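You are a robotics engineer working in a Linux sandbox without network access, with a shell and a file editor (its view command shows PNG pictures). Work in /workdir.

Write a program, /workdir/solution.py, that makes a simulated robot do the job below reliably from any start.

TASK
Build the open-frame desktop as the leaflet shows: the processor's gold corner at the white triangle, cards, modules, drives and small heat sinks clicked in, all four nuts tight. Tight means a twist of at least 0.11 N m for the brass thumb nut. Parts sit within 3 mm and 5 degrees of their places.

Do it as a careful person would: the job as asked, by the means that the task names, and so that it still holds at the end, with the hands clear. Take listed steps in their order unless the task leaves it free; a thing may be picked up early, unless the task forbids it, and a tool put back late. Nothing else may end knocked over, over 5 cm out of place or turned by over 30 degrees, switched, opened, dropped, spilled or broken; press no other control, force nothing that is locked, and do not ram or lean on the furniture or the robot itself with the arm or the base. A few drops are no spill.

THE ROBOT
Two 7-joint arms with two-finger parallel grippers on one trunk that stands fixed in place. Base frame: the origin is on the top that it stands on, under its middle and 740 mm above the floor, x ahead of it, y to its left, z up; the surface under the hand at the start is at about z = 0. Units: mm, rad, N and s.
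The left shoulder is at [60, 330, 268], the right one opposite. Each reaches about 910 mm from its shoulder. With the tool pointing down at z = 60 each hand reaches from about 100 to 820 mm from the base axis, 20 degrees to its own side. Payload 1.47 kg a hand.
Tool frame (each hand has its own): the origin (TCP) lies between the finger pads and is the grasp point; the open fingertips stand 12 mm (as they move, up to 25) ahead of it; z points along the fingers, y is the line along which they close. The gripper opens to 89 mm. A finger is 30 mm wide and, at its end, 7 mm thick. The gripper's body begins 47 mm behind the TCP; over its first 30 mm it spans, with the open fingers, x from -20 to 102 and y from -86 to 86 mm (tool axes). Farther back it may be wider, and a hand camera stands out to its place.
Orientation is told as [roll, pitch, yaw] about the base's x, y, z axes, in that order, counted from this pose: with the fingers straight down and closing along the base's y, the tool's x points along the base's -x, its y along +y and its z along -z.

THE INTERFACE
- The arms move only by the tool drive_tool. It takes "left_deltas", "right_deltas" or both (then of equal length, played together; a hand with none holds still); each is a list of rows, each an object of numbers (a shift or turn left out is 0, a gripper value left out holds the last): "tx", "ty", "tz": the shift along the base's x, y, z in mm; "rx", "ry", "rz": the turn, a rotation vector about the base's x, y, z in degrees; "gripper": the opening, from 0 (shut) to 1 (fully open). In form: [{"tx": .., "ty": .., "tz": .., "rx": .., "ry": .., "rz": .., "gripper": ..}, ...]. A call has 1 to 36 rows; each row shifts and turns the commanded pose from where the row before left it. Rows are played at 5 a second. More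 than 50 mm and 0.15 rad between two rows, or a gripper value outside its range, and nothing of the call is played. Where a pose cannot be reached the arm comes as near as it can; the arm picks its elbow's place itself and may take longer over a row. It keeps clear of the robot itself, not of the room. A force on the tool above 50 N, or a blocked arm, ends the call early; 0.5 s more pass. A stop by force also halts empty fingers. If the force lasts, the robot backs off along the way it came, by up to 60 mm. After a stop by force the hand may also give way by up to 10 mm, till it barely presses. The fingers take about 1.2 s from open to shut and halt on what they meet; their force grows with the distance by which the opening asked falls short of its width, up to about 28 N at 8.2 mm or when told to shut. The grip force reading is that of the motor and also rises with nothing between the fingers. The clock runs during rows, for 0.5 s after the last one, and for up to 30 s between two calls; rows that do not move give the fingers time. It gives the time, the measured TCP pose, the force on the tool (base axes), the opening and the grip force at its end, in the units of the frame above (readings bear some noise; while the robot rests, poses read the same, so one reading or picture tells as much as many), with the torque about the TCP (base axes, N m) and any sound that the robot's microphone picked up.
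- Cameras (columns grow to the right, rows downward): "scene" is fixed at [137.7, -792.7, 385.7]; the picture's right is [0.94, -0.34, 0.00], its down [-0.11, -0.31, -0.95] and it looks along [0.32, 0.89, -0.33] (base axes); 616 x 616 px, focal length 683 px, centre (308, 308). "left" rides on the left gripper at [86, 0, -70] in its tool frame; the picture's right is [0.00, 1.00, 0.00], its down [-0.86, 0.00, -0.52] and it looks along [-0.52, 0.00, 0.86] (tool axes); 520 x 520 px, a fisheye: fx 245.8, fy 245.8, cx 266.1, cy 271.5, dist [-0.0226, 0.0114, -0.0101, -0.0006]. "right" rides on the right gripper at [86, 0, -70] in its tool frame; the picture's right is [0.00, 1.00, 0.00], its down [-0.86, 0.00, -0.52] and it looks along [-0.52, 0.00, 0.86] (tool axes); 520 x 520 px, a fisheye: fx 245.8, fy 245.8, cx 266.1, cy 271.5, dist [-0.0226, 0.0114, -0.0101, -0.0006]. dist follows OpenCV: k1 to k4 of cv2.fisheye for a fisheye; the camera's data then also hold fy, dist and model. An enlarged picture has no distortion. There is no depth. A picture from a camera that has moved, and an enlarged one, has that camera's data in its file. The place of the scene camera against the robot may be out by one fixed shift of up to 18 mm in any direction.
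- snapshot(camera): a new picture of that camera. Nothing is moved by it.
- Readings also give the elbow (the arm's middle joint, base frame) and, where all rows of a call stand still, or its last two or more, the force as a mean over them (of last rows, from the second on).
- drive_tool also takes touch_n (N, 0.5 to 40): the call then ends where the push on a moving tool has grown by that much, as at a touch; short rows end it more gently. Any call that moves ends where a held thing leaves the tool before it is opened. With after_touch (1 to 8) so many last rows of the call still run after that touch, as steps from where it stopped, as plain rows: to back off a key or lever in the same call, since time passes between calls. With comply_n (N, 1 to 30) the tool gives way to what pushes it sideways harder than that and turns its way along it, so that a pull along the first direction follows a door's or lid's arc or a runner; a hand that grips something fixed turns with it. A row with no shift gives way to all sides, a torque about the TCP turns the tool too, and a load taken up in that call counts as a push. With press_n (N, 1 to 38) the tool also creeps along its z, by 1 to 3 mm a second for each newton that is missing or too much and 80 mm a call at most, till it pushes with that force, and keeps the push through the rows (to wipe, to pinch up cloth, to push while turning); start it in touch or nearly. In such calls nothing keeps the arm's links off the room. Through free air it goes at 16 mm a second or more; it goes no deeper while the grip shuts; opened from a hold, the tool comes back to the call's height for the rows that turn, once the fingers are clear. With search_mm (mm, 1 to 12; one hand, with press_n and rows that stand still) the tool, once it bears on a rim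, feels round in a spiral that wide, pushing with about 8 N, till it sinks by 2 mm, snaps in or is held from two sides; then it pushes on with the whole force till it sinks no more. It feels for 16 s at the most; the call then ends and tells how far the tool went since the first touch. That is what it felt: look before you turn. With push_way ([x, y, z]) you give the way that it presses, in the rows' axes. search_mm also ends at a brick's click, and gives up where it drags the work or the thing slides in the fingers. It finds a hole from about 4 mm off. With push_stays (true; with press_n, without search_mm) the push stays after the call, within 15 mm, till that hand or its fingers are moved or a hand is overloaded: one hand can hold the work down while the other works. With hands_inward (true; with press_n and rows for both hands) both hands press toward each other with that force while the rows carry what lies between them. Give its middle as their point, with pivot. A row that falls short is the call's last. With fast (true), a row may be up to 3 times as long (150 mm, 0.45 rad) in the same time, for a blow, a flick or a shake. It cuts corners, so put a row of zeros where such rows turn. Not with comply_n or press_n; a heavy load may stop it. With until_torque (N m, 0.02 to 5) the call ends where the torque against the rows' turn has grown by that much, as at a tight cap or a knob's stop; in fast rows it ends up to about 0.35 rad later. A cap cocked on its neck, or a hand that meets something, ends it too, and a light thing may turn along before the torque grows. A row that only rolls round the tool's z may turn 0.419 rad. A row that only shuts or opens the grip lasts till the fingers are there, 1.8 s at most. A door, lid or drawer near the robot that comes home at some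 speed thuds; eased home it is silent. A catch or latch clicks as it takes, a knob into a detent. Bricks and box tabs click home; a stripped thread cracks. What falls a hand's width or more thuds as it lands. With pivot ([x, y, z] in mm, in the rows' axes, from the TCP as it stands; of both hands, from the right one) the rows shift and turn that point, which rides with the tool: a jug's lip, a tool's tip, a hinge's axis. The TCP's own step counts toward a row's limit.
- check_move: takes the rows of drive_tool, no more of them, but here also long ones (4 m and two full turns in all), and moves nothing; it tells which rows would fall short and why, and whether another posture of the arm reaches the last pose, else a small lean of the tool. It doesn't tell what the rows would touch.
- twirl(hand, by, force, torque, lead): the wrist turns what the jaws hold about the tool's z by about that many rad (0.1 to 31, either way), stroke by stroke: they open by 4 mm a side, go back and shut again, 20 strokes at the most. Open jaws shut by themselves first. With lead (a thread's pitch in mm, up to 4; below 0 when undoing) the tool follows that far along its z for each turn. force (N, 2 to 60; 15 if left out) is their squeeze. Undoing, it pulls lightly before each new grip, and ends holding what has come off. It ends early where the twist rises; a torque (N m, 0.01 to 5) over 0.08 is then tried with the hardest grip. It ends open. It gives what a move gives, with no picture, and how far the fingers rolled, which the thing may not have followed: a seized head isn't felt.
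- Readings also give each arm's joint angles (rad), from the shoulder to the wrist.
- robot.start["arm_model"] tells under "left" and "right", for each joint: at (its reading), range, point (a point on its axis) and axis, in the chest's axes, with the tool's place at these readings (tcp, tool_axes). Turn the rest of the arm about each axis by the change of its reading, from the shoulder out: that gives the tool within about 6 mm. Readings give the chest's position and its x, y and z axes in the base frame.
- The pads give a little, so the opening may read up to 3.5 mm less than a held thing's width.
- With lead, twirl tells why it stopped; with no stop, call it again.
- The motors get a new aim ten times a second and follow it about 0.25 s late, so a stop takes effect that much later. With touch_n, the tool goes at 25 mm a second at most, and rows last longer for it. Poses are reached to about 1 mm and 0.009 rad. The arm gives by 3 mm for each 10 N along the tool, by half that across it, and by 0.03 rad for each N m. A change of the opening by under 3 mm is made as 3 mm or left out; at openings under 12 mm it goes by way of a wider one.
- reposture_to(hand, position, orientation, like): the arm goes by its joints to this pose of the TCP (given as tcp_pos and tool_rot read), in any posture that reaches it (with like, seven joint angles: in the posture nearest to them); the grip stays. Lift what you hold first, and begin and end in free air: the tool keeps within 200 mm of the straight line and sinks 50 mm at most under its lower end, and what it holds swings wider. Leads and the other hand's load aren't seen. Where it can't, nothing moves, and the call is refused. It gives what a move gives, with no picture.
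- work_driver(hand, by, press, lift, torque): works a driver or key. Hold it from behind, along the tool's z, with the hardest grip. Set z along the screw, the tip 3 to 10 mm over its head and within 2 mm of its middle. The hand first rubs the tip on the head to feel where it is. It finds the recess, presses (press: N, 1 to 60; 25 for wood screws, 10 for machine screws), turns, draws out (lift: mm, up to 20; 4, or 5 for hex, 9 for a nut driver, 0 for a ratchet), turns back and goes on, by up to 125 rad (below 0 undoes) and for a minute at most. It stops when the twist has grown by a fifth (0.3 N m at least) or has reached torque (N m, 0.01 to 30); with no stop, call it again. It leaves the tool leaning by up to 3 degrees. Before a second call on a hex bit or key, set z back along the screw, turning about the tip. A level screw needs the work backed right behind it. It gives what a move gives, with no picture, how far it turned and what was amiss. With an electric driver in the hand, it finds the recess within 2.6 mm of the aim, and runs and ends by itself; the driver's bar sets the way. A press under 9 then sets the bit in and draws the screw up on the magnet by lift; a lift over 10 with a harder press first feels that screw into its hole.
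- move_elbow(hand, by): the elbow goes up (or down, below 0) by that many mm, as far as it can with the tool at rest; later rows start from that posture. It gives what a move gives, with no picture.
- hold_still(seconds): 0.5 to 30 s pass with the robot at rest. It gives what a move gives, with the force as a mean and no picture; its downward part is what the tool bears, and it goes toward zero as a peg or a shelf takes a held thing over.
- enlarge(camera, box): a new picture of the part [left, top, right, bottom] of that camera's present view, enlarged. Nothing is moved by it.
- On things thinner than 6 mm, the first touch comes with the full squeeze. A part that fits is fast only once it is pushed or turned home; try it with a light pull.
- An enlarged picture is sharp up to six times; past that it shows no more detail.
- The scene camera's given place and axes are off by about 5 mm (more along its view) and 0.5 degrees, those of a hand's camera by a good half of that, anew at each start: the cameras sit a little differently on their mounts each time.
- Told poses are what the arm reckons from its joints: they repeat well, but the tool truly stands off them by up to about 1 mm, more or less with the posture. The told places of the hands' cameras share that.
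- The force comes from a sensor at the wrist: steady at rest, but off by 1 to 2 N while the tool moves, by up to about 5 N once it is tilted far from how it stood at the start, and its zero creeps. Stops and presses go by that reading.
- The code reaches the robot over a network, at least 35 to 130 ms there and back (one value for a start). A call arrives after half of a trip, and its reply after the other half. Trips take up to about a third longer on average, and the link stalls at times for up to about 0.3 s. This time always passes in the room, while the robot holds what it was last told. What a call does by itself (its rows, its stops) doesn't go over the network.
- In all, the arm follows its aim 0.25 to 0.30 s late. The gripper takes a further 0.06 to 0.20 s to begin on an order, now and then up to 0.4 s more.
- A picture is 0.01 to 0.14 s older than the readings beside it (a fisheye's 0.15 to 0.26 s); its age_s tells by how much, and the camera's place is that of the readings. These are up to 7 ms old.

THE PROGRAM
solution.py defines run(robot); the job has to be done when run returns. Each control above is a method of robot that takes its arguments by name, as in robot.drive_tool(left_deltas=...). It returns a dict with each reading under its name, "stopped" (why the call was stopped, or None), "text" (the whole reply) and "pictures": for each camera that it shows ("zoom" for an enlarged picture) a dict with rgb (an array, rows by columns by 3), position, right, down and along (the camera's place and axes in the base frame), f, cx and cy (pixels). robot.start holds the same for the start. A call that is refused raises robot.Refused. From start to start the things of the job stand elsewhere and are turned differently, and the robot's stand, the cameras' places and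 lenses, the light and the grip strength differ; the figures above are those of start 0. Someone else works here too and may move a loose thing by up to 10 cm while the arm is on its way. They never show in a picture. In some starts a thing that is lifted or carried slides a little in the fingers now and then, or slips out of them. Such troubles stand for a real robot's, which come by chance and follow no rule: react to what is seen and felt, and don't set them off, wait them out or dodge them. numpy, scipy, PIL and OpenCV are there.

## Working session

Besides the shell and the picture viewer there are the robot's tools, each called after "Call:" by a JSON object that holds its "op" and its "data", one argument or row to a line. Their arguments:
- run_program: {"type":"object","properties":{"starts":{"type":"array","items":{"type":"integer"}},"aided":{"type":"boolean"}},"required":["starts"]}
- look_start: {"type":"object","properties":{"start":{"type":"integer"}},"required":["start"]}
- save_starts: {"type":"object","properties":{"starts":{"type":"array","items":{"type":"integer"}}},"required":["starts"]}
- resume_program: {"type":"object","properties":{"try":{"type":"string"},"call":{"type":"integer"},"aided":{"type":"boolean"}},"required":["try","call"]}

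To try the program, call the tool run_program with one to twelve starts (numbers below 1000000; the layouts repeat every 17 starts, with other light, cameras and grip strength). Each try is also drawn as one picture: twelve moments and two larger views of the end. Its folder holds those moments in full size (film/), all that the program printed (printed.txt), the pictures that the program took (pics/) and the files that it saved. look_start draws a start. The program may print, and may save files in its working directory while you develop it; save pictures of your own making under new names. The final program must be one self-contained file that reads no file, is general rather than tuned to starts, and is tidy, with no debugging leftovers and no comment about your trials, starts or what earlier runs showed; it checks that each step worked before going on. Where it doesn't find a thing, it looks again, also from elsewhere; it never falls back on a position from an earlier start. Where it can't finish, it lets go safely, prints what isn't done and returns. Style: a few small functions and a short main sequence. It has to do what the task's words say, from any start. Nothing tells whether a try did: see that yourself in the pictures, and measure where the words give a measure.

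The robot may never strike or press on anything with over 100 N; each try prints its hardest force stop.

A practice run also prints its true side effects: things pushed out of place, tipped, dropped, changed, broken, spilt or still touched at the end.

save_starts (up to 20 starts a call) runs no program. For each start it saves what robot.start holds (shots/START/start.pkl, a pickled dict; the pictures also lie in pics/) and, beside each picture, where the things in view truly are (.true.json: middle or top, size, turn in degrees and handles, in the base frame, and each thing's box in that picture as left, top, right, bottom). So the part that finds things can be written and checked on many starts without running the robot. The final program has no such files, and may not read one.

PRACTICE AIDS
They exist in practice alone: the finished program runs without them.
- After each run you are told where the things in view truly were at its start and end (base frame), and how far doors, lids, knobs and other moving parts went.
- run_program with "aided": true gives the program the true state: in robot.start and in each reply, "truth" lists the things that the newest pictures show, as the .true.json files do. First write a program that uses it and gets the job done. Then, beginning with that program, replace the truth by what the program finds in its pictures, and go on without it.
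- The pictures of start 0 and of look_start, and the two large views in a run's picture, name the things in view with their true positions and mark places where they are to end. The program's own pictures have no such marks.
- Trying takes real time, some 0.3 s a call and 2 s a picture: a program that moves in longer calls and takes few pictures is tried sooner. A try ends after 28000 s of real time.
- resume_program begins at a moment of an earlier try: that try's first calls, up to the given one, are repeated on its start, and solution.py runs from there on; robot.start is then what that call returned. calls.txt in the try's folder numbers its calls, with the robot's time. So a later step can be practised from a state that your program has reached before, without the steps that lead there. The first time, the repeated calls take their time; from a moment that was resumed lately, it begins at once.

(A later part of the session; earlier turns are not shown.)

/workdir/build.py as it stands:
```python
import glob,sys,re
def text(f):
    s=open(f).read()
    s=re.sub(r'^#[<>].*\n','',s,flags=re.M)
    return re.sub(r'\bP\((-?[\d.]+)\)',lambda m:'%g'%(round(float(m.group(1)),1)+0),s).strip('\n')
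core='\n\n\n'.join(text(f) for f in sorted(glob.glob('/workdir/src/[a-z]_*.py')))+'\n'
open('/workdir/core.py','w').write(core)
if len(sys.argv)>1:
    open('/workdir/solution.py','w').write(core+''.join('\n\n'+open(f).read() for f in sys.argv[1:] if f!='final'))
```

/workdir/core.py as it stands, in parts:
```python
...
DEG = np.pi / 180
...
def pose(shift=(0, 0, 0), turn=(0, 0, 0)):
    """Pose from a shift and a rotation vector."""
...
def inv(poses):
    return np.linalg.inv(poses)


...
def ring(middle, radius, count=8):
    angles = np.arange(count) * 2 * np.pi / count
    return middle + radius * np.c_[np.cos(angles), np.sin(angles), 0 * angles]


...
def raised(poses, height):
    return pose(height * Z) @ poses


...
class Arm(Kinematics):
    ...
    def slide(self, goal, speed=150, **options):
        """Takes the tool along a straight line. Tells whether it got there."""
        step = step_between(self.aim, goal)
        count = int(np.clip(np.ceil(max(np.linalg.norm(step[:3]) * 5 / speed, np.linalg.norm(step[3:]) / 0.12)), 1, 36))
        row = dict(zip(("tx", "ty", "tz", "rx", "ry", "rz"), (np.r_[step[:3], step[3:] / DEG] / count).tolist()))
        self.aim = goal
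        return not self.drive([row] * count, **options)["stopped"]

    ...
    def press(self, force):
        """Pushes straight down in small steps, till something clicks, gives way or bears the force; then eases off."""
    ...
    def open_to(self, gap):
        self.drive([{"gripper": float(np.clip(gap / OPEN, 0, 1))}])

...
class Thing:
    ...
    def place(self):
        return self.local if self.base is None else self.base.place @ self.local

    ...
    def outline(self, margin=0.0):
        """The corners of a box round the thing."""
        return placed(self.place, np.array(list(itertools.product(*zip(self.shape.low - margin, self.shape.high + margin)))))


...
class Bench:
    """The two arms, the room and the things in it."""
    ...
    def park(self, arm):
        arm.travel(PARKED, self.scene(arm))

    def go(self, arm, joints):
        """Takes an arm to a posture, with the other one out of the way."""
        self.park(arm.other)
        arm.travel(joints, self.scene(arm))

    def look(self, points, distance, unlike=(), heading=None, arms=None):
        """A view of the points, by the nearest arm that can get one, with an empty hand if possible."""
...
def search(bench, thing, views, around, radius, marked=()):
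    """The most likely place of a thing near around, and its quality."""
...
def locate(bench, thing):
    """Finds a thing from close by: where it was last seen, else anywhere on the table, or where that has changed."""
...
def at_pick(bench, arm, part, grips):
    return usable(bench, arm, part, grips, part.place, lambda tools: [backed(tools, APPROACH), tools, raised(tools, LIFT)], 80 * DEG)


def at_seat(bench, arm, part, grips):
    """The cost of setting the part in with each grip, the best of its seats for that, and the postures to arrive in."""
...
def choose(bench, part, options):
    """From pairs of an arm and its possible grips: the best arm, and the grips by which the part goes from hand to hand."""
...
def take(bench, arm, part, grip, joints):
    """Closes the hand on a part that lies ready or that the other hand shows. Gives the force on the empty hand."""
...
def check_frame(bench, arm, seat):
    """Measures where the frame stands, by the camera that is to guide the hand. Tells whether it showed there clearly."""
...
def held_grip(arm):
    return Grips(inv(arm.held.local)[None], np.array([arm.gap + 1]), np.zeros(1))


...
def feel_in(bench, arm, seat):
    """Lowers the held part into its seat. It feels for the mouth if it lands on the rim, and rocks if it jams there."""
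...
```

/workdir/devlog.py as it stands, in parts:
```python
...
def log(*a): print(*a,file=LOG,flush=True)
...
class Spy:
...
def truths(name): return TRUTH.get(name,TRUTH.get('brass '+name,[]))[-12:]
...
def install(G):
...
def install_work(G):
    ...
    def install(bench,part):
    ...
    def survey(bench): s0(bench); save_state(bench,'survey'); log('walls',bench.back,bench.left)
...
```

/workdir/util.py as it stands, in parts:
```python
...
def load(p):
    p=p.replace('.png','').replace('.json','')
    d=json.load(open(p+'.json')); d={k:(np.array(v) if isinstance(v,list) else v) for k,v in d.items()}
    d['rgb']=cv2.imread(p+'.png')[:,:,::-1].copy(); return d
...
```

```bash
cd /workdir; grep -h " twirl " runs/01[6-9]*/dev.txt runs/020*/dev.txt | python3 -c "
import sys,re
for l in sys.stdin:
    s=re.search(r'twirl (\w)',l).group(1); p=re.search(r'-> (\[.*?\])',l).group(1); J=re.search(r'J (\[.*?\])',l); st=re.search(r\"'stopped': '(.{12})\",l); ro=re.search(r\"rolled': ([-\d.]+), 'strokes': (\d+)\",l)
    if s=='l': print(s,p,J and J.group(1),st and st.group(1),ro and ro.groups())
" | awk 'NR%2==0' | head -70; grep -h "leant" runs/*/dev.txt | cut -c1-150 | sort | uniq -c | sort -rn | head; cat src/d_arm.py
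```

```text
l [380.7, 145.1, 100.6] [0.31, -0.1, 0.21, 2.55, 0.04, 0.71, -0.32] None ('16.005', '7')
l [380.6, 94.6, 104.1] [0.4, -0.02, 0.25, 2.46, -0.02, 0.73, -0.15] None ('16.005', '7')
l [380.9, 94.3, 100.8] [0.34, -0.02, 0.3, 2.46, -0.02, 0.71, -0.52] the twist at ('6.894', '5')
l [430.9, 95.7, 101.7] [0.29, 0.11, 0.27, 2.31, -0.04, 0.75, -0.21] None ('16.005', '7')
l [425.1, 166.8, 102.5] [0.28, -0.02, 0.15, 2.46, -0.02, 0.72, 0.14] None ('16.005', '7')
l [425.5, 166.8, 98.3] [0.24, -0.01, 0.19, 2.47, -0.01, 0.69, -1.57] the twist at ('5.62', '4')
l [374.9, 117.6, 102.4] [0.35, -0.08, 0.23, 2.53, 0.06, 0.7, -0.5] None ('13.073', '9')
l [344.2, 260.1, 104.8] [0.5, -0.4, -0.27, 2.8, -0.18, 0.76, -0.38] None ('16.005', '7')
l [344.0, 260.0, 102.2] [0.79, -0.45, -0.58, 2.8, -0.38, 0.77, -2.3] the twist at ('5.411', '6')
l [288.0, 212.9, 106.5] [1.65, -1.28, -1.18, 2.8, -1.09, 1.45, -2.34] the arm was  ('1.937', '2')
l [296.1, 208.2, 103.1] [0.84, -0.53, -0.39, 2.88, -0.29, 0.8, -0.56] the twist at ('9.844', '8')
l [345.2, 210.3, 102.5] [1.59, -0.81, -1.2, 2.7, -0.92, 1.06, -3.06] None ('15.359', '6')
l [270.6, 93.2, 105.3] [1.72, -0.44, -0.91, 2.7, -0.49, 0.83, -3.08] the arm was  ('3.054', '2')
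l [270.4, 92.6, 100.1] [1.8, -0.45, -0.97, 2.7, -0.57, 0.83, -3.06] None ('15.708', '6')
l [320.6, 90.9, 103.5] [0.5, -0.17, 0.24, 2.62, 0.08, 0.71, -0.21] None ('16.005', '7')
l [320.6, 90.8, 100.6] [0.5, -0.17, 0.24, 2.63, 0.08, 0.68, -0.84] it turns too ('3.752', '4')
l [323.2, 140.4, 104.6] [1.41, -0.37, -0.81, 2.69, -0.4, 0.78, -3.08] the arm was  ('2.705', '2')
l [323.5, 139.3, 103.8] [1.49, -0.37, -0.87, 2.67, -0.45, 0.8, -3.08] the arm was  ('2.426', '2')
l [322.6, 139.6, 97.8] [1.08, -0.27, -0.44, 2.7, -0.26, 0.72, -1.66] the twist at ('11.973', '7')
l [305.6, 168.5, 103.5] [1.42, -0.55, -0.88, 2.77, -0.6, 0.87, -3.06] None ('15.708', '6')
l [430.4, 114.9, 110.8] [0.52, 0.04, -0.01, 2.36, 0.05, 0.74, 0.95] the grip shu ('4.66', '3')
l [429.6, 114.2, 110.9] [0.53, 0.05, -0.02, 2.35, 0.06, 0.76, 1.53] the jaws are None
l [430.2, 114.0, 111.0] [0.53, 0.04, -0.02, 2.35, 0.06, 0.75, 1.52] the jaws are None
l [381.4, 65.9, 104.0] [0.6, 0.02, 0.08, 2.41, 0.05, 0.71, 0.46] the grip shu ('4.363', '2')
l [381.4, 64.5, 103.7] [0.6, 0.02, 0.08, 2.41, 0.04, 0.71, 1.7] the jaws are None
l [381.4, 65.0, 102.8] [0.6, 0.02, 0.08, 2.41, 0.06, 0.7, 1.69] the jaws are None
l [415.6, 165.5, 102.8] [0.35, -0.05, 0.08, 2.49, 0.05, 0.71, -1.98] None ('16.005', '6')
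l [414.0, 165.6, 103.1] [1.95, -0.62, -1.48, 2.44, -0.8, 0.94, -2.3] the arm was  None
l [414.8, 165.1, 101.3] [0.74, -0.06, -0.29, 2.51, -0.07, 0.68, -2.98] None ('16.005', '6')
l [367.3, 114.9, 103.5] [0.53, -0.1, 0.07, 2.55, 0.07, 0.71, -1.83] None ('16.005', '6')
l [366.6, 114.9, 97.9] [1.98, -0.44, -1.4, 2.52, -0.58, 0.8, -1.65] the twist at ('7.016', '7')
l [417.5, 116.1, 104.5] [-0.99, 0.8, 1.59, 2.35, -0.91, 1.03, -1.96] None ('14.975', '7')
l [416.1, 116.3, 108.3] [-0.91, 1.41, 1.75, 2.29, -1.29, 1.56, -3.07] the jaws are None
l [415.4, 116.5, 108.3] [-0.9, 1.44, 1.76, 2.29, -1.31, 1.59, -3.07] the jaws are None
l [377.4, 154.2, 110.8] [0.36, -0.16, 0.13, 2.59, 0.08, 0.72, 1.54] the jaws are None
l [376.8, 153.5, 110.7] [0.36, -0.16, 0.13, 2.59, 0.08, 0.72, 1.54] the jaws are None
l [377.9, 154.0, 110.7] [0.36, -0.16, 0.13, 2.58, 0.08, 0.73, 1.54] the jaws are None
l [378.9, 103.9, 101.4] [2.15, -0.87, -1.48, 2.43, -0.98, 1.08, -2.94] None ('12.217', '7')
l [374.4, 196.0, 109.9] [0.86, -0.27, -0.48, 2.67, -0.15, 0.71, -0.84] the grip shu ('9.407', '4')
l [375.0, 196.6, 109.8] [0.5, -0.23, -0.11, 2.66, 0.0, 0.72, 1.39] the jaws are None
l [374.3, 196.0, 109.9] [0.5, -0.24, -0.1, 2.66, -0.01, 0.71, 1.4] the jaws are None
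l [375.5, 155.7, 105.3] [0.53, -0.16, -0.05, 2.6, 0.06, 0.7, -1.83] None ('16.005', '6')
l [375.1, 155.1, 101.8] [1.18, -0.18, -0.7, 2.59, -0.16, 0.71, -2.25] the twist at ('11.606', '7')
l [337.8, 95.9, 102.1] [2.1, -0.72, -1.39, 2.53, -0.88, 1.0, -3.06] None ('15.359', '6')
l [387.6, 123.1, 102.0] [0.45, -0.06, 0.09, 2.52, 0.11, 0.69, -1.95] None ('16.005', '6')
l [387.8, 121.8, 102.4] [1.87, -0.26, -1.33, 2.51, -0.33, 0.72, -3.06] None ('15.882', '6')
l [270.6, 92.2, 102.0] [1.69, -0.44, -0.88, 2.72, -0.51, 0.78, -3.08] the arm was  ('4.206', '2')
      1      TEXT the left upper arm leant on something, up to 6 N | head pan, tilt: [0.199, 1.105] | hardest press of base, trunk or arm so far: 75 N | stops
      1      TEXT the left upper arm leant on something, up to 18 N | head pan, tilt: [0.199, 1.105] | hardest press of base, trunk or arm so far: 75 N | stop
      1      TEXT the left upper arm leant on something, up to 14 N | head pan, tilt: [0.199, 1.105] | hardest press of base, trunk or arm so far: 75 N | stop
      1      TEXT the left upper arm leant on something, up to 13 N | head pan, tilt: [0.199, 1.105] | hardest press of base, trunk or arm so far: 75 N | stop
      1      TEXT the left upper arm leant on something, up to 11 N | head pan, tilt: [0.199, 1.105] | hardest press of base, trunk or arm so far: 75 N | stop
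      1      TEXT the left forearm leant on something, up to 9 N | head pan, tilt: [0.155, 1.096] | hardest press of base, trunk or arm so far: 58 N | stops s
      1      TEXT the left forearm leant on something, up to 68 N | head pan, tilt: [0.155, 1.096] | hardest press of base, trunk or arm so far: 58 N | stops 
      1      TEXT the left forearm leant on something, up to 6 N | hardest press of base, trunk or arm so far: 54 N | stops so far: 4 | fingers rolled: 5.986 
      1      TEXT the left forearm leant on something, up to 55 N | head pan, tilt: [0.199, 1.105] | hardest press of base, trunk or arm so far: 55 N | stops 
      1      TEXT the left forearm leant on something, up to 55 N | hardest press of base, trunk or arm so far: 54 N | stops so far: 2 | stopped: the arm was 
# ---------------------------------------------------------------- the arms

OPEN = 89.0
TOOL_DOWN = pose(turn=np.pi * Y)
# The right arm's links when it stands straight up, from its foot: the joint that carries each, and its box.
LINKS = [(0, (0, 0, 0, 0, -50, 270, 50)), (0, (-20, 20, -20, 20, -35, -30, 44)), (1, (-15, 15, -15, 85, 253, 283, 38)),
         (2, (-20, 20, 85, 95, 243, 392, 28)), (2, (-10, 10, -10, 85, 355, 390, 32)), (3, (0, 0, 0, 10, 400, 520, 44)),
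         (3, (25, 70, -85, 45, 540, 578, 32)), (4, (-40, 45, -85, -80, 575, 665, 32)),
         (4, (-37, -13, -80, 12, 645, 665, 32)), (4, (-25, -25, 0, 0, 660, 770, 44)),
         (5, (-43, -7, -65, -50, 815, 922, 24)), (6, (-110, -13, -35, 33, 892, 915, 30)),
         (6, (-101, -101, 0, 0, 895, 985, 41)), (6, (-70, -70, 0, 0, 930, 940, 40))]
PALM = [(-5, 5, -33, 33, -100, -67, 20), (-7, 7, -22, 22, -125, -110, 30), (-58, -28, -18, 18, -131, -84),
        (0, 0, -20, 20, -165, -160, 38), (74, 102, -13, 13, -100, -62), (35, 80, -4, 4, -130, -90)]
TRUNK = [(0, 0, 0, 0, 0, 80, 48), (-110, 35, -15, 15, 110, 135, 15), (-70, -70, 0, 0, 100, 700, 30)]


def fingertip(gap):
    """How far the fingertips stand ahead of the TCP."""
    return np.sqrt(55 ** 2 - (gap / 2 - 9) ** 2) - 30


def finger_rows(gap):
    y, tip = gap / 2, fingertip(gap)
    rows = [(-15, 15, y, y + 7, tip - 40, tip), (-9, 9, y + 7, y + 14, tip - 45, tip - 11),
            (-15, 15, min(y + 3, 14), y + 18, -60, tip - 54), (-15, 15, y + 3, y + 18, tip - 54, tip - 40),
            (-10, 10, y + 14, y + 33, tip - 72, tip - 50), (-8, 8, y + 25, y + 52 - gap / 9, -95, tip - 62)]
    return [(x0, x1, side * y0, side * y1, z0, z1) for x0, x1, y0, y1, z0, z1 in rows for side in (1, -1)]


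def hand_boxes(gap, slack=0.0):
    """The room that the hand takes up as each finger opens by slack."""
    ends = np.array([finger_rows(gap), finger_rows(min(gap + 2 * slack, OPEN))]).reshape(2, -1, 3, 2)
    return Boxes.of(list(np.stack([ends.min((0, 3)), ends.max((0, 3))], -1).reshape(-1, 6)) + PALM)


def between_fingers(gap):
    return Boxes.of([(-15, 15, -gap / 2 - 1, gap / 2 + 1, fingertip(gap) - 40, fingertip(gap))])


@lru_cache(maxsize=8)
def hand_shape(gap):
    """The parts of the hand that its own camera sees."""
    return Shape([box("dark", *row) for row in finger_rows(gap)[:10] + [(-28, 28, -55, 55, -130, -45)]])


def downward(position, yaw):
    return pose(position, np.multiply.outer(yaw, Z)) @ TOOL_DOWN


class Kinematics:
    """One arm's joints and links, for stacks of joint angles."""

    def __init__(self, start, side):
        model = start["arm_model"][side]
        chest = pose_of_axes(start["chest position"], *start["chest axes"])
        self.limits = np.array(model["range"]).T
        self.points, self.axes = placed(chest, np.array(model["point"])), turned(chest, unit(np.array(model["axis"])))
        self.zero, self.tcp = np.array(model["at"]), chest @ pose_of_axes(model["tcp"], *model["tool_axes"])
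        self.foot = self.points[0] * [1, 1, 0]
        self.rolling = np.eye(7)[6] * (self.axes[6] @ self.tcp[:3, 2]).round()  # the joints' change as the tool rolls
        self.carriers = [joint for joint, _ in LINKS]
        self.links = Boxes.of(row for _, row in LINKS)
        self.links.poses[:, 1, 3] *= self.axes[0, 2].round()
        self.links = self.links.at(pose(self.foot))
        self.links.poses = inv(self.frames(np.zeros(7))[self.carriers]) @ self.links.poses

    def frames(self, joints):
        """How the foot and each of the seven links have moved."""
        moves = pose(turn=(joints - self.zero)[..., None] * self.axes)
        moves[..., :3, 3] = self.points - np.einsum("...nij,nj->...ni", moves[..., :3, :3], self.points)
        frames = [np.broadcast_to(np.eye(4), moves.shape[:-3] + (4, 4))]
        for joint in range(7):
            frames.append(frames[-1] @ moves[..., joint, :, :])
        return np.stack(frames, -3)

    def tool(self, joints):
        return self.frames(joints)[..., 7, :, :] @ self.tcp

    def link_boxes(self, joints):
        return Boxes(self.frames(joints)[..., self.carriers, :, :] @ self.links.poses, self.links.half, self.links.radius)

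    def solve(self, tools, joints, swivel=None, rounds=25):
        """Joint angles for the tool poses, from a first guess, and whether they reach them."""
        joints = np.array(np.broadcast_to(joints, tools.shape[:-2] + (7,)))
        weights = np.r_[np.full(3, 1 / 300), 1, 1, 1]
        for turn in range(rounds + 1):
            frames = self.frames(joints)
            tool = frames[..., 7, :, :] @ self.tcp
            error = step_between(tool, tools) * weights
            if turn == rounds:
                break
            axes = np.einsum("...nij,nj->...ni", frames[..., :7, :3, :3], self.axes)
            points = np.einsum("...nij,nj->...ni", frames[..., :7, :3, :3], self.points) + frames[..., :7, :3, 3]
            rates = np.concatenate([np.cross(axes, tool[..., None, :3, 3] - points), axes], -1) * weights
            inverse = rates @ inv(np.swapaxes(rates, -1, -2) @ rates + 2e-4 * np.eye(6))
            wish = np.zeros_like(joints)
            if swivel is not None and turn < rounds - 4:
                wish[..., 2] = 0.7 * (swivel - joints[..., 2])
            step = wish + (inverse @ (error[..., None] - np.swapaxes(rates, -1, -2) @ wish[..., None]))[..., 0]
            joints = joints + step / np.maximum(1, np.abs(step[..., :6]).max(-1, keepdims=True) / 0.5)
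            joints[..., :6] = np.clip(joints[..., :6], self.limits[0, :6] + 0.06, self.limits[1, :6] - 0.06)
        if swivel is not None:
            joints[..., 6] = (joints[..., 6] + np.pi) % (2 * np.pi) - np.pi
        inside = (np.abs(joints[..., 6]) < self.limits[1, 6] - 0.1) & (joints[..., 3] > 0.4)
        return joints, inside & (np.abs(error).max(-1) < 1e-3)

    def guess(self, tools, swivel, twist):
        """A first guess of the joint angles, with the elbow up."""
        wrist = backed(tools, 240)[..., :3, 3] - self.foot
        bearing = np.arctan2(wrist[..., 1], wrist[..., 0]) * self.axes[0, 2]
        joints = np.tile([0, 0, swivel, 1.9, twist, 1.2, 0], bearing.shape + (1,))
        joints[..., 0] = bearing - swivel
        joints[..., 6] = turn_of(inv(self.tool(joints)) @ tools)[..., 2] * self.rolling[6]
        return joints
```

```bash
cd /workdir; cat ov.py | head -30; ls runs/020_start44/ov | grep jpg | tail -22; python3 - <<'E'
import cv2,numpy as np
fs=['020_start44/ov/0504_take','020_start44/ov/0580_check_hold','020_start44/ov/0588_check_hold','020_start44/ov/0689_take','020_start44/ov/0757_take','020_start39/ov/0682_take','020_start39/ov/0805_take','020_start39/ov/0873_take']
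ims=[cv2.resize(cv2.imread('runs/'+f+'.jpg'),(400,400)) for f in fs]
cv2.imwrite('v/a.png',np.vstack([np.hstack(ims[:4]),np.hstack(ims[4:])]))
E
```

```text
"""ov.py COLS run:part:who[:k] ... or run:n,n ; SIZE env"""
import sys,glob,cv2,re,os
from util import *
ims=[]; S=int(os.environ.get('S',390))
for a in sys.argv[2:]:
    run,*rest=a.split(':')
    if len(rest)==1: ns=rest[0].split(',')
    else:
        t=[x for x in open(f'runs/{run}/dev.txt').read().split('=====')[1:] if x.split()[0]==rest[0]][0]; al=re.findall(r'fit (\w+) #(\d+)',t)
        ns=[al[int(k)][1] for k in rest[1].split(',')]
    for n in ns:
        f=glob.glob(f'runs/{run}/ov/{int(n):04d}_*.jpg')[0]; im=cv2.resize(cv2.imread(f)[:,:,::-1],(S,S),interpolation=cv2.INTER_AREA); cv2.putText(im,run.split('_')[1][5:]+' '+f.split('/')[-1][:-4],(3,14),0,.5,(255,255,0)); ims.append(im)
save('v/a.png',tile(ims,int(sys.argv[1])))
0294_take.jpg
0301_check_hold.jpg
0371_take.jpg
0378_check_hold.jpg
0381_check_hold.jpg
0383_check_frame.jpg
0386_check_hold.jpg
0388_check_frame.jpg
0397_check_frame.jpg
0472_take.jpg
0483_check_frame.jpg
0504_take.jpg
0573_take.jpg
0580_check_hold.jpg
0583_check_hold.jpg
0585_check_frame.jpg
0588_check_hold.jpg
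0590_check_frame.jpg
0601_check_frame.jpg
0614_check_frame.jpg
0689_take.jpg
0757_take.jpg
```

View /workdir/v/a.png

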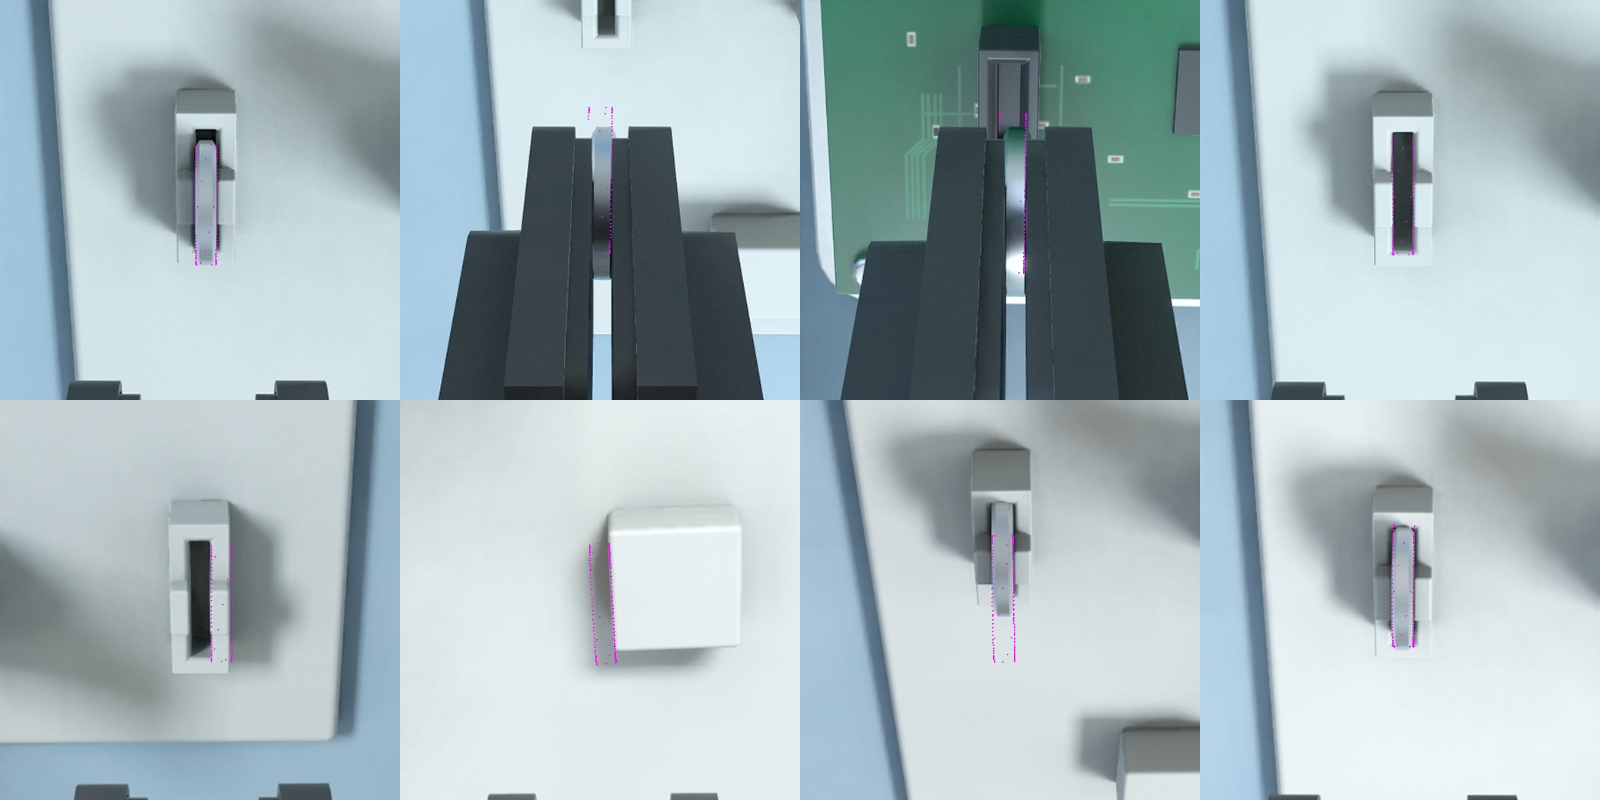

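```bash
cd /workdir; python3 lg.py 019 13 | cut -c1-700; python3 lg.py 018 13 | cut -c1-300; grep -n "BOARD =\|^COIN\|coin" src/f_models.py; python3 - <<'E'
import json,glob
for f in glob.glob('shots/0/pics/*.true.json')[:3]:
    d=json.load(open(f))
    for t in (d if isinstance(d,list) else d.get('things',d)):
        if 'coin' in str(t): print(t)
E
```

```text
## 019_start35
## 019_start37
13 coin c @1556 S22q.43e1 L[3.2] T.82:1.0 **lift** {slipped out} S130q.62e134 S22q.53e157 {no grip gets  into its place} S130q.47e155 S22q.61e141 {no grip gets  into its place} S130q.64e308 S22q.70e201 {no grip gets  into its place} S600q.71e177 S22q.59e167 {no grip gets  into its place} S130q.63e169 S22q.57e177 {no grip gets  into its place} S130q.66e177 S22q.66e170 {no grip gets  into its place} {RESULT False}
## 019_start38
## 019_start40
13 coin c @1031 S22q.40e1 R[3.2] T.63:0.4 h.24:1.9 **hover** {slipped out} S130q.54e47 S22q.26e46 {no grip gets  into its place} S130q.63e96 S22q.61e103 L[3.2] T.78:1.5 {fingers missed} S130q.80e151 S22q.61e149 L[3.2] T.92:0.5 {fingers missed} S130q.65e172 S22q.42e179 {no grip gets  into its place} S130q.66e136 S22q.43e140 {no grip gets  into its place} S130q.53e154 S22q.45e152 R[3.2] T.94:1.2 {fingers missed} {RESULT False}
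## 019_start41
13 coin c @1223 S22q.43e2 R[3.2] T.63:0.1 h.30:2.3 h.29:0.6 f.56:0.6 h.23:0.6 f.51:0.4 z8.4 <snap> z-0.3
## 019_start42
13 coin c @2297 S22q.52e1 L[3.2] T.69:1.5 h.28:5.6 h.12:0.8 f.46:0.3 h.13:0.2 f.43:0.5 z8.9 z1.9 z-0.3 PF PF {is not home} S130q.74e2 S22q.68e2 {no grip gets  into its place} S130q.74e2 S22q.76e2 {no grip gets  into its place} S130q.73e2 S22q.63e1 {no grip gets  into its place} S130q.66e2 S22q.60e2 {no grip gets  into its place} S130q.57e2 S22q.76e2 {no grip gets  into its place} S130q.70e2 S22q.61e1 {no grip gets  into its place} {RESULT False}
## 019_start43
13 coin c @1480 S22q.39e0 R[3.2] T.58:0.5 **low** {slipped out} S130q.75e191 S22q.54e183 {no grip gets  into its place} S130q.61e333 S22q.46e317 {no grip gets  into its place} S130q.64e215 S22q.52e218 R[20.0] T.24:3.5 {fingers missed} S130q.66e213 S22q.54e222 {no grip gets  into its place} S130q.61e221 S22q.55e215 {no grip gets  into its place} S130q.64e216 S22q.53e213 {no grip gets  into its place} {RESULT False}
## 019_start45
13 coin c @1098 S22q.36e1 R[3.2] T.48:0.5 h.25:1.2 <thud> !TEXT head pae tool; the commanded pose is now the measured one {slipped out} S133q.60e73 S22q.66e88 R[3.2] !1138 t3089 rtop); the commanded pose is now the measured one'} !take TROUBLE stop); the commanded pose is now the measured one {force on tool passed its limit at 53 N (} S130q.38e135 S22q.94e50 {no grip gets  into its place} S130q.66e49 S22q.68e49 {no grip gets  into its place} S130q.68e50 S22q.81e124 R[3.2] T.74:2.7 {fingers missed} S130q.60e114 S22q.60e132 {no grip gets  into its place} S130q.87e224 S22q.41e221 {no grip gets  into its place} {RESULT False}
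## 019_start50
13 coin c @1210 S22q.43e2 L[3.2] T.56:0.3 **lift** {slipped out} S130q.68e128 S22q.62e132 {no grip gets  into its place} S130q.72e177 S22q.53e178 {no grip gets  into its place} S130q.67e177 S22q.58e179 {no grip gets  into its place} S130q.65e167 S22q.55e178 {no grip gets  into its place} S130q.65e178 S22q.66e227 L[3.2] T.32:1.3 {fingers missed} S130q.52e301 S22q.45e300 {no grip gets  into its place} {RESULT False}
## 018_start34
13 coin c @739 S22q.47e1 L[3.2] T.54:0.8 h.00:0.0 h.24:1.1 f.48:0.5 h.19:0.6 f.51:0.4 z9.2 z1.5 <snap> z-2.5
## 018_start36
13 coin c @817 S22q.37e3 L[3.2] T.56:1.3 h.00:0.0 h.00:0.0 f.49:0.6 h.00:0.0 f.48:0.2 z8.4 z4.4 ~ z1.4 <snap> z-1.9
## 018_start39
13 coin c @933 S22q.33e1 R[3.2] T.60:1.1 h.00:0.0 h.14:0.9 f.52:0.8 h.23:0.7 f.50:0.1 z9.2 z4.0 <snap> z0.6
## 018_start44
13 coin c @733 S22q.04e246 S150q.55e230 S22q.48e231 L[20.0] T.01:0.8 {is no longer where it was} S22q.54e215 L[3.2] T.61:2.4 {fingers missed} S22q.44e232 L[3.2] T.61:7.4 {is no longer where it was} S22q.49e226 L[3.2] T.48:0.5 {fingers missed} S22q.41e226 L[3.2] T.57:8.6 {is no longer where it was} S
## 018_start46
## 018_start47
5:BOARD = 20
12:         "coin": ("black", -142, -88, 8.7, 25.5, 10), "chipset": ("grey", -4, -88, 27.8, 27.8, 2.5),
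82:COIN = [rod("grey", 0, 10, 10, -1.6, 1.6, 0)]
{'name': 'coin cell', 'centre': [522.0, -161.0, 18.0], 'size': [3.0, 20.0, 20.0], 'yaw': -96.0, 'tilt': 6, 'foot_top_z': [7.0, 29.0]}
{'name': 'coin cell', 'centre': [522.0, -161.0, 18.0], 'size': [3.0, 20.0, 20.0], 'yaw': -96.0, 'tilt': 6, 'foot_top_z': [7.0, 29.0]}
{'name': 'coin cell', 'centre': [522.0, -161.0, 18.0], 'size': [3.0, 20.0, 20.0], 'yaw': -96.0, 'tilt': 6, 'foot_top_z': [7.0, 29.0], 'box': [71, 266, 77, 277]}
```

```bash
cd /workdir; cat src/f_models.py; ls runs/020_start44/film | head -20
```

```text
# ---------------------------------------------------------------- the things of the job
# The frame's x points to the drive bays and its y to the ports. A part's origin is the middle of what goes into its seat.

#<FRAME
BOARD = 20
SOCKET = np.array([-3, 25])
STUDS = list(itertools.product((-25, 25), repeat=2))
# Colour, middle, size and height above the board.
SLOTS = {"memory 1": ("black", -66, 25, 7, 138.5, 7), "memory 2": ("black", 60, 25, 7, 138.5, 7),
         "graphics": ("blue", -118, 35, 7.1, 89.6, 10), "network": ("white", -162, 35, 7.1, 39.6, 10),
         "power": ("white", 56, -88, 15.6, 56.6, 10), "flash": ("black", -78, -88, 6.8, 25.5, 6.5),
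         "coin": ("black", -142, -88, 8.7, 25.5, 10), "chipset": ("grey", -4, -88, 27.8, 27.8, 2.5),
         "regulator": ("grey", -3, 80, 49.8, 9.8, 2.3)}
BAYS = {"orange": (131, -30), "teal": (131, 15), "purple": (131, 60)}
FRAME = ([box("white", -175, 175, -130, 130, 0, 10), block("green", -48, 0, 244, 244, BOARD - 1.6, BOARD),
          block("black", *SOCKET, 43, 43, BOARD, BOARD + 3.8), block("gold", *SOCKET, 32.1, 32.1, BOARD, BOARD + 4),
          box("black", 92, 170, -46, 76, 10, 12), box("steel", -168, -104, 103, 111, BOARD, BOARD + 11.5)]
         + [block(colour, x, y, x_size, y_size, BOARD, BOARD + top) for colour, x, y, x_size, y_size, top in SLOTS.values()]
         + [block("black", x, y, 76.5, 16, 12, 38.4) for x, y in BAYS.values()]
         + [box("steel", x0, x1, 104, 124, BOARD, BOARD + top) for x0, x1, top in
            ((-78, -61, 28), (-56, -40, 16), (-34, -4, 12), (2, 20, 30), (27, 42, 16))]
         + [block("black", x, y, size, size, BOARD, BOARD + 0.5) for x, y, size in
            ((-134, 60, 8), (-134, 30, 10), (-110, -85, 14), (-42, -65, 8), (-42, -105, 10))])
FRAME_BODY = bounds(FRAME) + Boxes.of([(x, x, y, y, BOARD, 78, 2.5) for x, y in SOCKET + STUDS]
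                                      + [(-110, -90, -60, 95, BOARD, BOARD + 8), (-40, 40, -60, -30, BOARD, BOARD + 8)])
#>
#<LEAFLET
LEAFLET = [prism("white", [(0, 0), (262, 150), (0, 150)], -212, 212, 1)]
LEAFLET_BODY = Boxes.of([(0, 80, -215, 215, -40, 302, 6)]).at(pose(turn=np.arctan2(150, 262) * Y))
#>
#<PARTS_RACK
DRIVE_HOLDERS = {"orange": (132, 40, 8), "teal": (132, 85, 8), "purple": (132, -5, 8)}
MEMORY_HOLDERS = {"memory 2": (44, 0, 8), "memory 1": (0, 0, 8)}
PARTS_RACK = ([box("grey", -58, 179, -29, 109, 0, 8), block("grey", 0, 0, 22, 22, 8, 18), block("grey", 55, 70, 15.6, 56.6, 8, 18),
               block("grey", 10, 75, 13, 23, 8, 28), block("grey", -35, 74, 8.7, 25.5, 8, 18)]
              + [block("grey", x, y, 76.5, 16, 8, 30) for x, y, _ in DRIVE_HOLDERS.values()])
#>
#<CARD_RACK
CARD_RACK = ([box("grey", -119, 68, -83.5, 83.5, 0, 8), block("grey", -54.4, -10, 7, 89.6, 8, 17.5),
              block("grey", -101.4, -11.4, 7, 39.6, 8, 17.5), block("grey", -101, 53, 12, 11, 8, 18),
              block("grey", -101.4, -38, 8, 8, 8, 45)] + [block("grey", x, -63, 3, 8, 8, 45) for x in (-57, -37)]
             + [block("grey", x, 0, 7, 138.5, 8, 14) for x in (0, 44)]
             + [block("grey", x, y, 13, 8, 8, 35) for x in (0, 44) for y in (-62, 62)])
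#>
#<PROCESSOR
PROCESSOR = [block("green", 0, 0, P(37.5), P(37.5), 0, P(1.6)), block("grey", 0, 0, P(31.2), P(31.2), 1.6, 4.9),
             prism("gold", [(P(-14.4), P(-14.4)), (0, P(-14.4)), (P(-14.4), 0)], 4.9, 5)]
#>
#<CHIPSET_SINK
CHIPSET_SINK = ([block("black", 0, 0, 34, 34, 0, 2), block("brass", 0, 0, 34, 34, 2, 13.9)]
                + [block("gold", x, y, 3, 3, 13.9, 14) for x, y in itertools.product(np.linspace(-15.5, 15.5, 7), repeat=2)])
#>
#<REGULATOR_SINK
REGULATOR_SINK = ([block("black", 0, 0, 56, 16, 0, P(5.3))]
                  + [block("black", x, y, 3, 3, 5, 22) for x in np.linspace(-26.5, 26.5, 11) for y in (-6.5, 0, 6.5)])
#>
#<COOLER
PINS = [*itertools.product(np.linspace(-28.5, 28.5, 13), np.linspace(-17.5, 17.5, 8)),
        *itertools.product(np.linspace(-17.5, 17.5, 8), (-28.5, -23, 23, 28.5))]
COOLER = ([block("grey", 0, 0, 60, 60, 0, 5), block("steel", 0, 0, 60, 38, 5, 25.9), block("steel", 0, 0, 38, 60, 5, 25.9)]
          + [block("white", x, y, 2.9, 2.9, 25.9, 26) for x, y in PINS] + [rod("black", x, y, 2.3, 5, 5.1) for x, y in STUDS])
#>
#<FAN
FAN = ([block("dark", 0, 0, 60, 60, 0, 15), rod("steel", 0, 0, 28.5, 15, 15.05), rod("white", 0, 0, 12.3, 15, 15.1)]
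       + [rod("black", x, y, 2.3, 15, 15.1) for x, y in STUDS])
#>
#<NUT
NUT = [rod("ochre", 0, 0, P(4.5), 0, 3), rod("ochre", 0, 0, P(8.6), P(3), 11), rod("any", 0, 0, P(2.1), 11, 11.1)]
#>
#<MEMORY
MEMORY = [block("black", 0, 0, 1.4, 133, 0, 8), block("red", 0, 0, P(6.5), P(132), 8, P(36))]
#>
#<POWER
POWER = ([block("white", 0, 0, P(10), P(51), 0, P(12)), block("yellow", 0, 0, 1.6, P(51.8), 12, P(41.8))]
         + [block("dark", 0, y * 17, P(12.6), P(10.5), P(28.3), P(39.5)) for y in (-1, 0, 1)]
         + [rod("any", y * 17, P(20), P(3.8), -6.5, 6.5, 0) for y in (-1, 0, 1)])
#>
#<FLASH
FLASH = [block("black", 0, 0, 1.4, 20, 0, 8), block("blue", 0, 0, P(6.2), P(22.8), 8, P(44))]
#>
#<COIN
COIN = [rod("grey", 0, 10, 10, -1.6, 1.6, 0)]
#>
#<NETWORK
BRACKET = [box("steel", -2.7, 15.2, 82, 83, 10, 72), box("steel", -2.7, 15.2, 83, 92.5, 71.5, 72)]
NETWORK = BRACKET + [block("gold", 0, 0, 1.7, 32, 1.2, 5.4), block("green", 0, 0, 1.6, 33.8, 0, 10),
                     box("green", -0.8, 0.8, -30, 82, 10, 62), box("black", 0.8, 9.8, 0, 24, 24, 48),
                     box("grey", 0.8, 14, 60.5, 82, 18, 34), box("grey", 0.8, 14, 60.5, 82, 40, 56)]
GRAPHICS = BRACKET + [block("gold", 0, 0, 1.7, 82, 1.2, 5.4), block("black", 0, 0, 1.6, 83.8, 0, 10),
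                      box("black", -0.8, 0.8, -66, 82, 10, 62), box("dark", 0.8, 14.6, -62, 70, 12.3, 59.7),
                      box("grey", 0.8, 8, -62, 70, 59.7, 60), rod("steel", 2, 36, 22.3, 14.6, 14.7, 0),
                      rod("dark", 2, 36, 9.8, 14.6, 14.8, 0)]
#>
#<DRIVE
DRIVE_CAP = [(89.5, 34.3), (104.5, 34.3), (106, 32.9), (106, -32.9), (104.5, -34.3), (89.5, -34.3)]


def drive(colour):
    return [block("dark", 0, 0, 70, 9.6, 0, 91), block("white", 0, 0, 59, 9.8, 31, 67), block(colour, 0, 0, 59, 9.8, 67, 82),
            prism(colour, DRIVE_CAP, -5.8, 5.8, 1)]
#>
00_0s.png
01_39s.png
02_81s.png
03_123s.png
04_225s.png
05_335s.png
06_419s.png
07_584s.png
08_805s.png
09_1028s.png
10_1203s.png
11_1393s.png
```

```bash
cd /workdir; cat > exp_coin.py <<'E'
import sys; sys.path.insert(0,'/workdir')
import devlog
def run(robot):
    devlog.install(globals()); devlog.install_work(globals())
    robot=devlog.Spy(robot); bench=Bench(robot); survey(bench); coin=bench.parts[13]; log=devlog.log
    onward=robot.start['left_tcp_pos'][0]*10%2<1
    onward=bench.frame.place[1,3]>160
    def tilt(arm):
        robot.snapshot(camera=arm.side); t=devlog.truths('coin cell'); return t[-1][1]['tilt'] if t else None, t[-1][1]['centre'] if t else None
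    def roll(arm,centre,deg):
        home=arm.aim; ax=home[:3,1]
        arm.open_to(11); arm.slide(pose(centre,-deg/2*DEG*ax)@pose(-centre)@home); arm.open_to(0)
        arm.slide(pose(centre,deg/2*DEG*ax)@pose(-centre)@home); arm.open_to(11); arm.slide(home); arm.open_to(0)
    locate(bench,coin)
    arm,(grip,*_)=choose(bench,coin,[(a,at_pick(bench,a,coin,coin.grips)[0]) for a in bench.arms])
    _,joints=at_pick(bench,arm,coin,grip); bench.park(arm.other); take(bench,arm,coin,grip,joints[0]); arm.held=None
    c=coin.middle; local=coin.local
    for _ in range(3): roll(arm,c,13); log('ROLLED',tilt(arm))
    arm.held=coin; arm.slide(raised(arm.place,60),speed=40)
    costs,(seat,),(j,)=at_seat(bench,arm,coin,held_grip(arm)); bench.go(arm,j); check_frame(bench,arm,seat)
    arm.slide(raised(bench.frame.place@seat,9)@inv(local),speed=25,touch_n=4); feel_in(bench,arm,seat)
    c=coin.middle; arm.held=None; base=arm.place
    for k in range(30 if onward else 12):
        arm.press(26); log('TRY',k,arm.clicks,tilt(arm)); print(k,arm.clicks,tilt(arm))
        if arm.clicks: break
        arm.open_to(11); arm.slide(base); roll(arm,c,12 if onward else -4)
    arm.open_to(11); arm.slide(raised(arm.place,60))
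    bench.park(arm); print(onward,tilt(arm))
    for k in range(2): v=bench.look(coin.outline(8)*0+ring(c,20,8),230,[v] if k else []); cv2.imwrite('coin%d.png'%k,v.rgb[:,:,::-1])
E
python3 build.py exp_coin.py; python3 -c "import solution"
```

```text
(no output)
```

Call:
{"op": "run_program", "data": {
  "starts": [39,44],
  "aided": true
}}

```text
start 39: the program ran to its end; ended at 665 s after 606 calls; force stops 0; side effects: none; picture: runs/021_start39/film.png
truly, at the start (base frame, mm): computer frame middle [296.0, 230.0, 40.0], turned -87.0 degrees; processor middle [447.0, -81.0, 20.0], turned -87.0 degrees; processor cooler middle [336.0, -149.0, 13.0], turned -86.0 degrees; cooler fan middle [133.0, -199.0, 8.0], turned 121.0 degrees; network card middle [470.0, 629.0, 44.0], turned -90.0 degrees; graphics card middle [454.0, 582.0, 44.0], turned -91.0 degrees; memory stick middle [455.0, 535.0, 26.0], turned -90.0 degrees; memory stick middle [455.0, 491.0, 26.0], turned -90.0 degrees; teal disk drive middle [540.0, -208.0, 61.0], turned -87.0 degrees; orange disk drive middle [495.0, -210.0, 61.0], turned -87.0 degrees; purple disk drive middle [450.0, -213.0, 61.0], turned -87.0 degrees; power module middle [576.0, -150.0, 10.0], turned 43.0 degrees; flash module middle [522.0, -87.0, 30.0], turned -87.0 degrees; coin cell middle [519.0, -42.0, 18.0], turned -87.0 degrees; chipset heat sink middle [249.0, -253.0, 7.0], turned 57.0 degrees; regulator heat sink middle [369.0, -252.0, 8.0], turned -147.0 degrees
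truly, at the end (base frame, mm): computer frame middle [296.0, 230.0, 40.0], turned -87.0 degrees; processor middle [447.0, -81.0, 20.0], turned -87.0 degrees; processor cooler middle [336.0, -149.0, 13.0], turned -86.0 degrees; cooler fan middle [133.0, -199.0, 8.0], turned 121.0 degrees; network card middle [470.0, 629.0, 44.0], turned -90.0 degrees; graphics card middle [454.0, 582.0, 44.0], turned -91.0 degrees; memory stick middle [455.0, 535.0, 26.0], turned -90.0 degrees; memory stick middle [455.0, 491.0, 26.0], turned -90.0 degrees; teal disk drive middle [540.0, -208.0, 61.0], turned -87.0 degrees; orange disk drive middle [495.0, -210.0, 61.0], turned -87.0 degrees; purple disk drive middle [450.0, -213.0, 61.0], turned -87.0 degrees; power module middle [577.0, -150.0, 10.0], turned 44.0 degrees; flash module middle [522.0, -86.0, 30.0], turned -87.0 degrees; coin cell middle [201.0, 367.0, 34.0], turned -87.0 degrees; chipset heat sink middle [249.0, -253.0, 7.0], turned 57.0 degrees; regulator heat sink middle [369.0, -252.0, 8.0], turned -147.0 degrees
0 0 (45, [203.0, 368.0, 34.0])
1 0 (63, [202.0, 368.0, 34.0])
2 0 (78, [201.0, 367.0, 34.0])
3 0 (95, [201.0, 367.0, 34.0])
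4 0 (115, [201.0, 367.0, 34.0])
5 0 (132, [201.0, 367.0, 35.0])
6 0 (148, [201.0, 367.0, 35.0])
7 0 (170, [202.0, 367.0, 35.0])
8 0 (171, [203.0, 367.0, 36.0])
9 0 (153, [201.0, 367.0, 36.0])
10 0 (137, [201.0, 367.0, 35.0])
11 0 (122, [201.0, 367.0, 35.0])
12 0 (117, [203.0, 367.0, 35.0])
13 0 (99, [202.0, 367.0, 35.0])
14 0 (81, [201.0, 367.0, 35.0])
15 0 (65, [201.0, 367.0, 36.0])
16 0 (63, [202.0, 367.0, 36.0])
17 0 (45, [201.0, 367.0, 37.0])
18 0 (27, [201.0, 367.0, 36.0])
19 0 (13, [201.0, 367.0, 36.0])
20 1 (5, [201.0, 367.0, 34.0])
True (4, [201.0, 367.0, 34.0])

start 44: the program ran to its end; ended at 291 s after 196 calls; force stops 0; side effects: none; picture: runs/021_start44/film.png
truly, at the start (base frame, mm): computer frame middle [299.0, 92.0, 40.0], turned -3.0 degrees; processor middle [426.0, -243.0, 20.0], turned -87.0 degrees; processor cooler middle [338.0, -158.0, 13.0], turned -78.0 degrees; cooler fan middle [470.0, -129.0, 8.0], turned -90.0 degrees; network card middle [427.0, 446.0, 44.0], turned -90.0 degrees; graphics card middle [412.0, 399.0, 44.0], turned -90.0 degrees; memory stick middle [413.0, 351.0, 26.0], turned -90.0 degrees; memory stick middle [413.0, 307.0, 26.0], turned -90.0 degrees; teal disk drive middle [518.0, -370.0, 61.0], turned -87.0 degrees; orange disk drive middle [473.0, -373.0, 61.0], turned -87.0 degrees; purple disk drive middle [428.0, -375.0, 61.0], turned -87.0 degrees; power module middle [499.0, -294.0, 29.0], turned -87.0 degrees; flash module middle [501.0, -249.0, 30.0], turned -87.0 degrees; coin cell middle [498.0, -204.0, 18.0], turned -87.0 degrees; chipset heat sink middle [186.0, -388.0, 7.0], turned -4.0 degrees; regulator heat sink middle [309.0, -335.0, 11.0], turned -63.0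 degrees
truly, at the end (base frame, mm): computer frame middle [299.0, 92.0, 40.0], turned -3.0 degrees; processor middle [426.0, -243.0, 20.0], turned -87.0 degrees; processor cooler middle [338.0, -158.0, 13.0], turned -78.0 degrees; cooler fan middle [470.0, -129.0, 8.0], turned -90.0 degrees; network card middle [427.0, 446.0, 44.0], turned -90.0 degrees; graphics card middle [412.0, 399.0, 44.0], turned -90.0 degrees; memory stick middle [413.0, 351.0, 26.0], turned -90.0 degrees; memory stick middle [413.0, 307.0, 26.0], turned -90.0 degrees; teal disk drive middle [518.0, -370.0, 61.0], turned -87.0 degrees; orange disk drive middle [473.0, -372.0, 61.0], turned -87.0 degrees; purple disk drive middle [428.0, -375.0, 61.0], turned -87.0 degrees; power module middle [499.0, -294.0, 29.0], turned -87.0 degrees; flash module middle [501.0, -249.0, 30.0], turned -87.0 degrees; coin cell middle [152.0, 12.0, 34.0], turned -3.0 degrees; chipset heat sink middle [186.0, -388.0, 7.0], turned -4.0 degrees; regulator heat sink middle [309.0, -335.0, 11.0], turned -63.0 degrees
0 0 (42, [153.0, 12.0, 34.0])
1 0 (28, [153.0, 12.0, 34.0])
2 1 (9, [152.0, 12.0, 34.0])
False (8, [152.0, 12.0, 34.0])
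```

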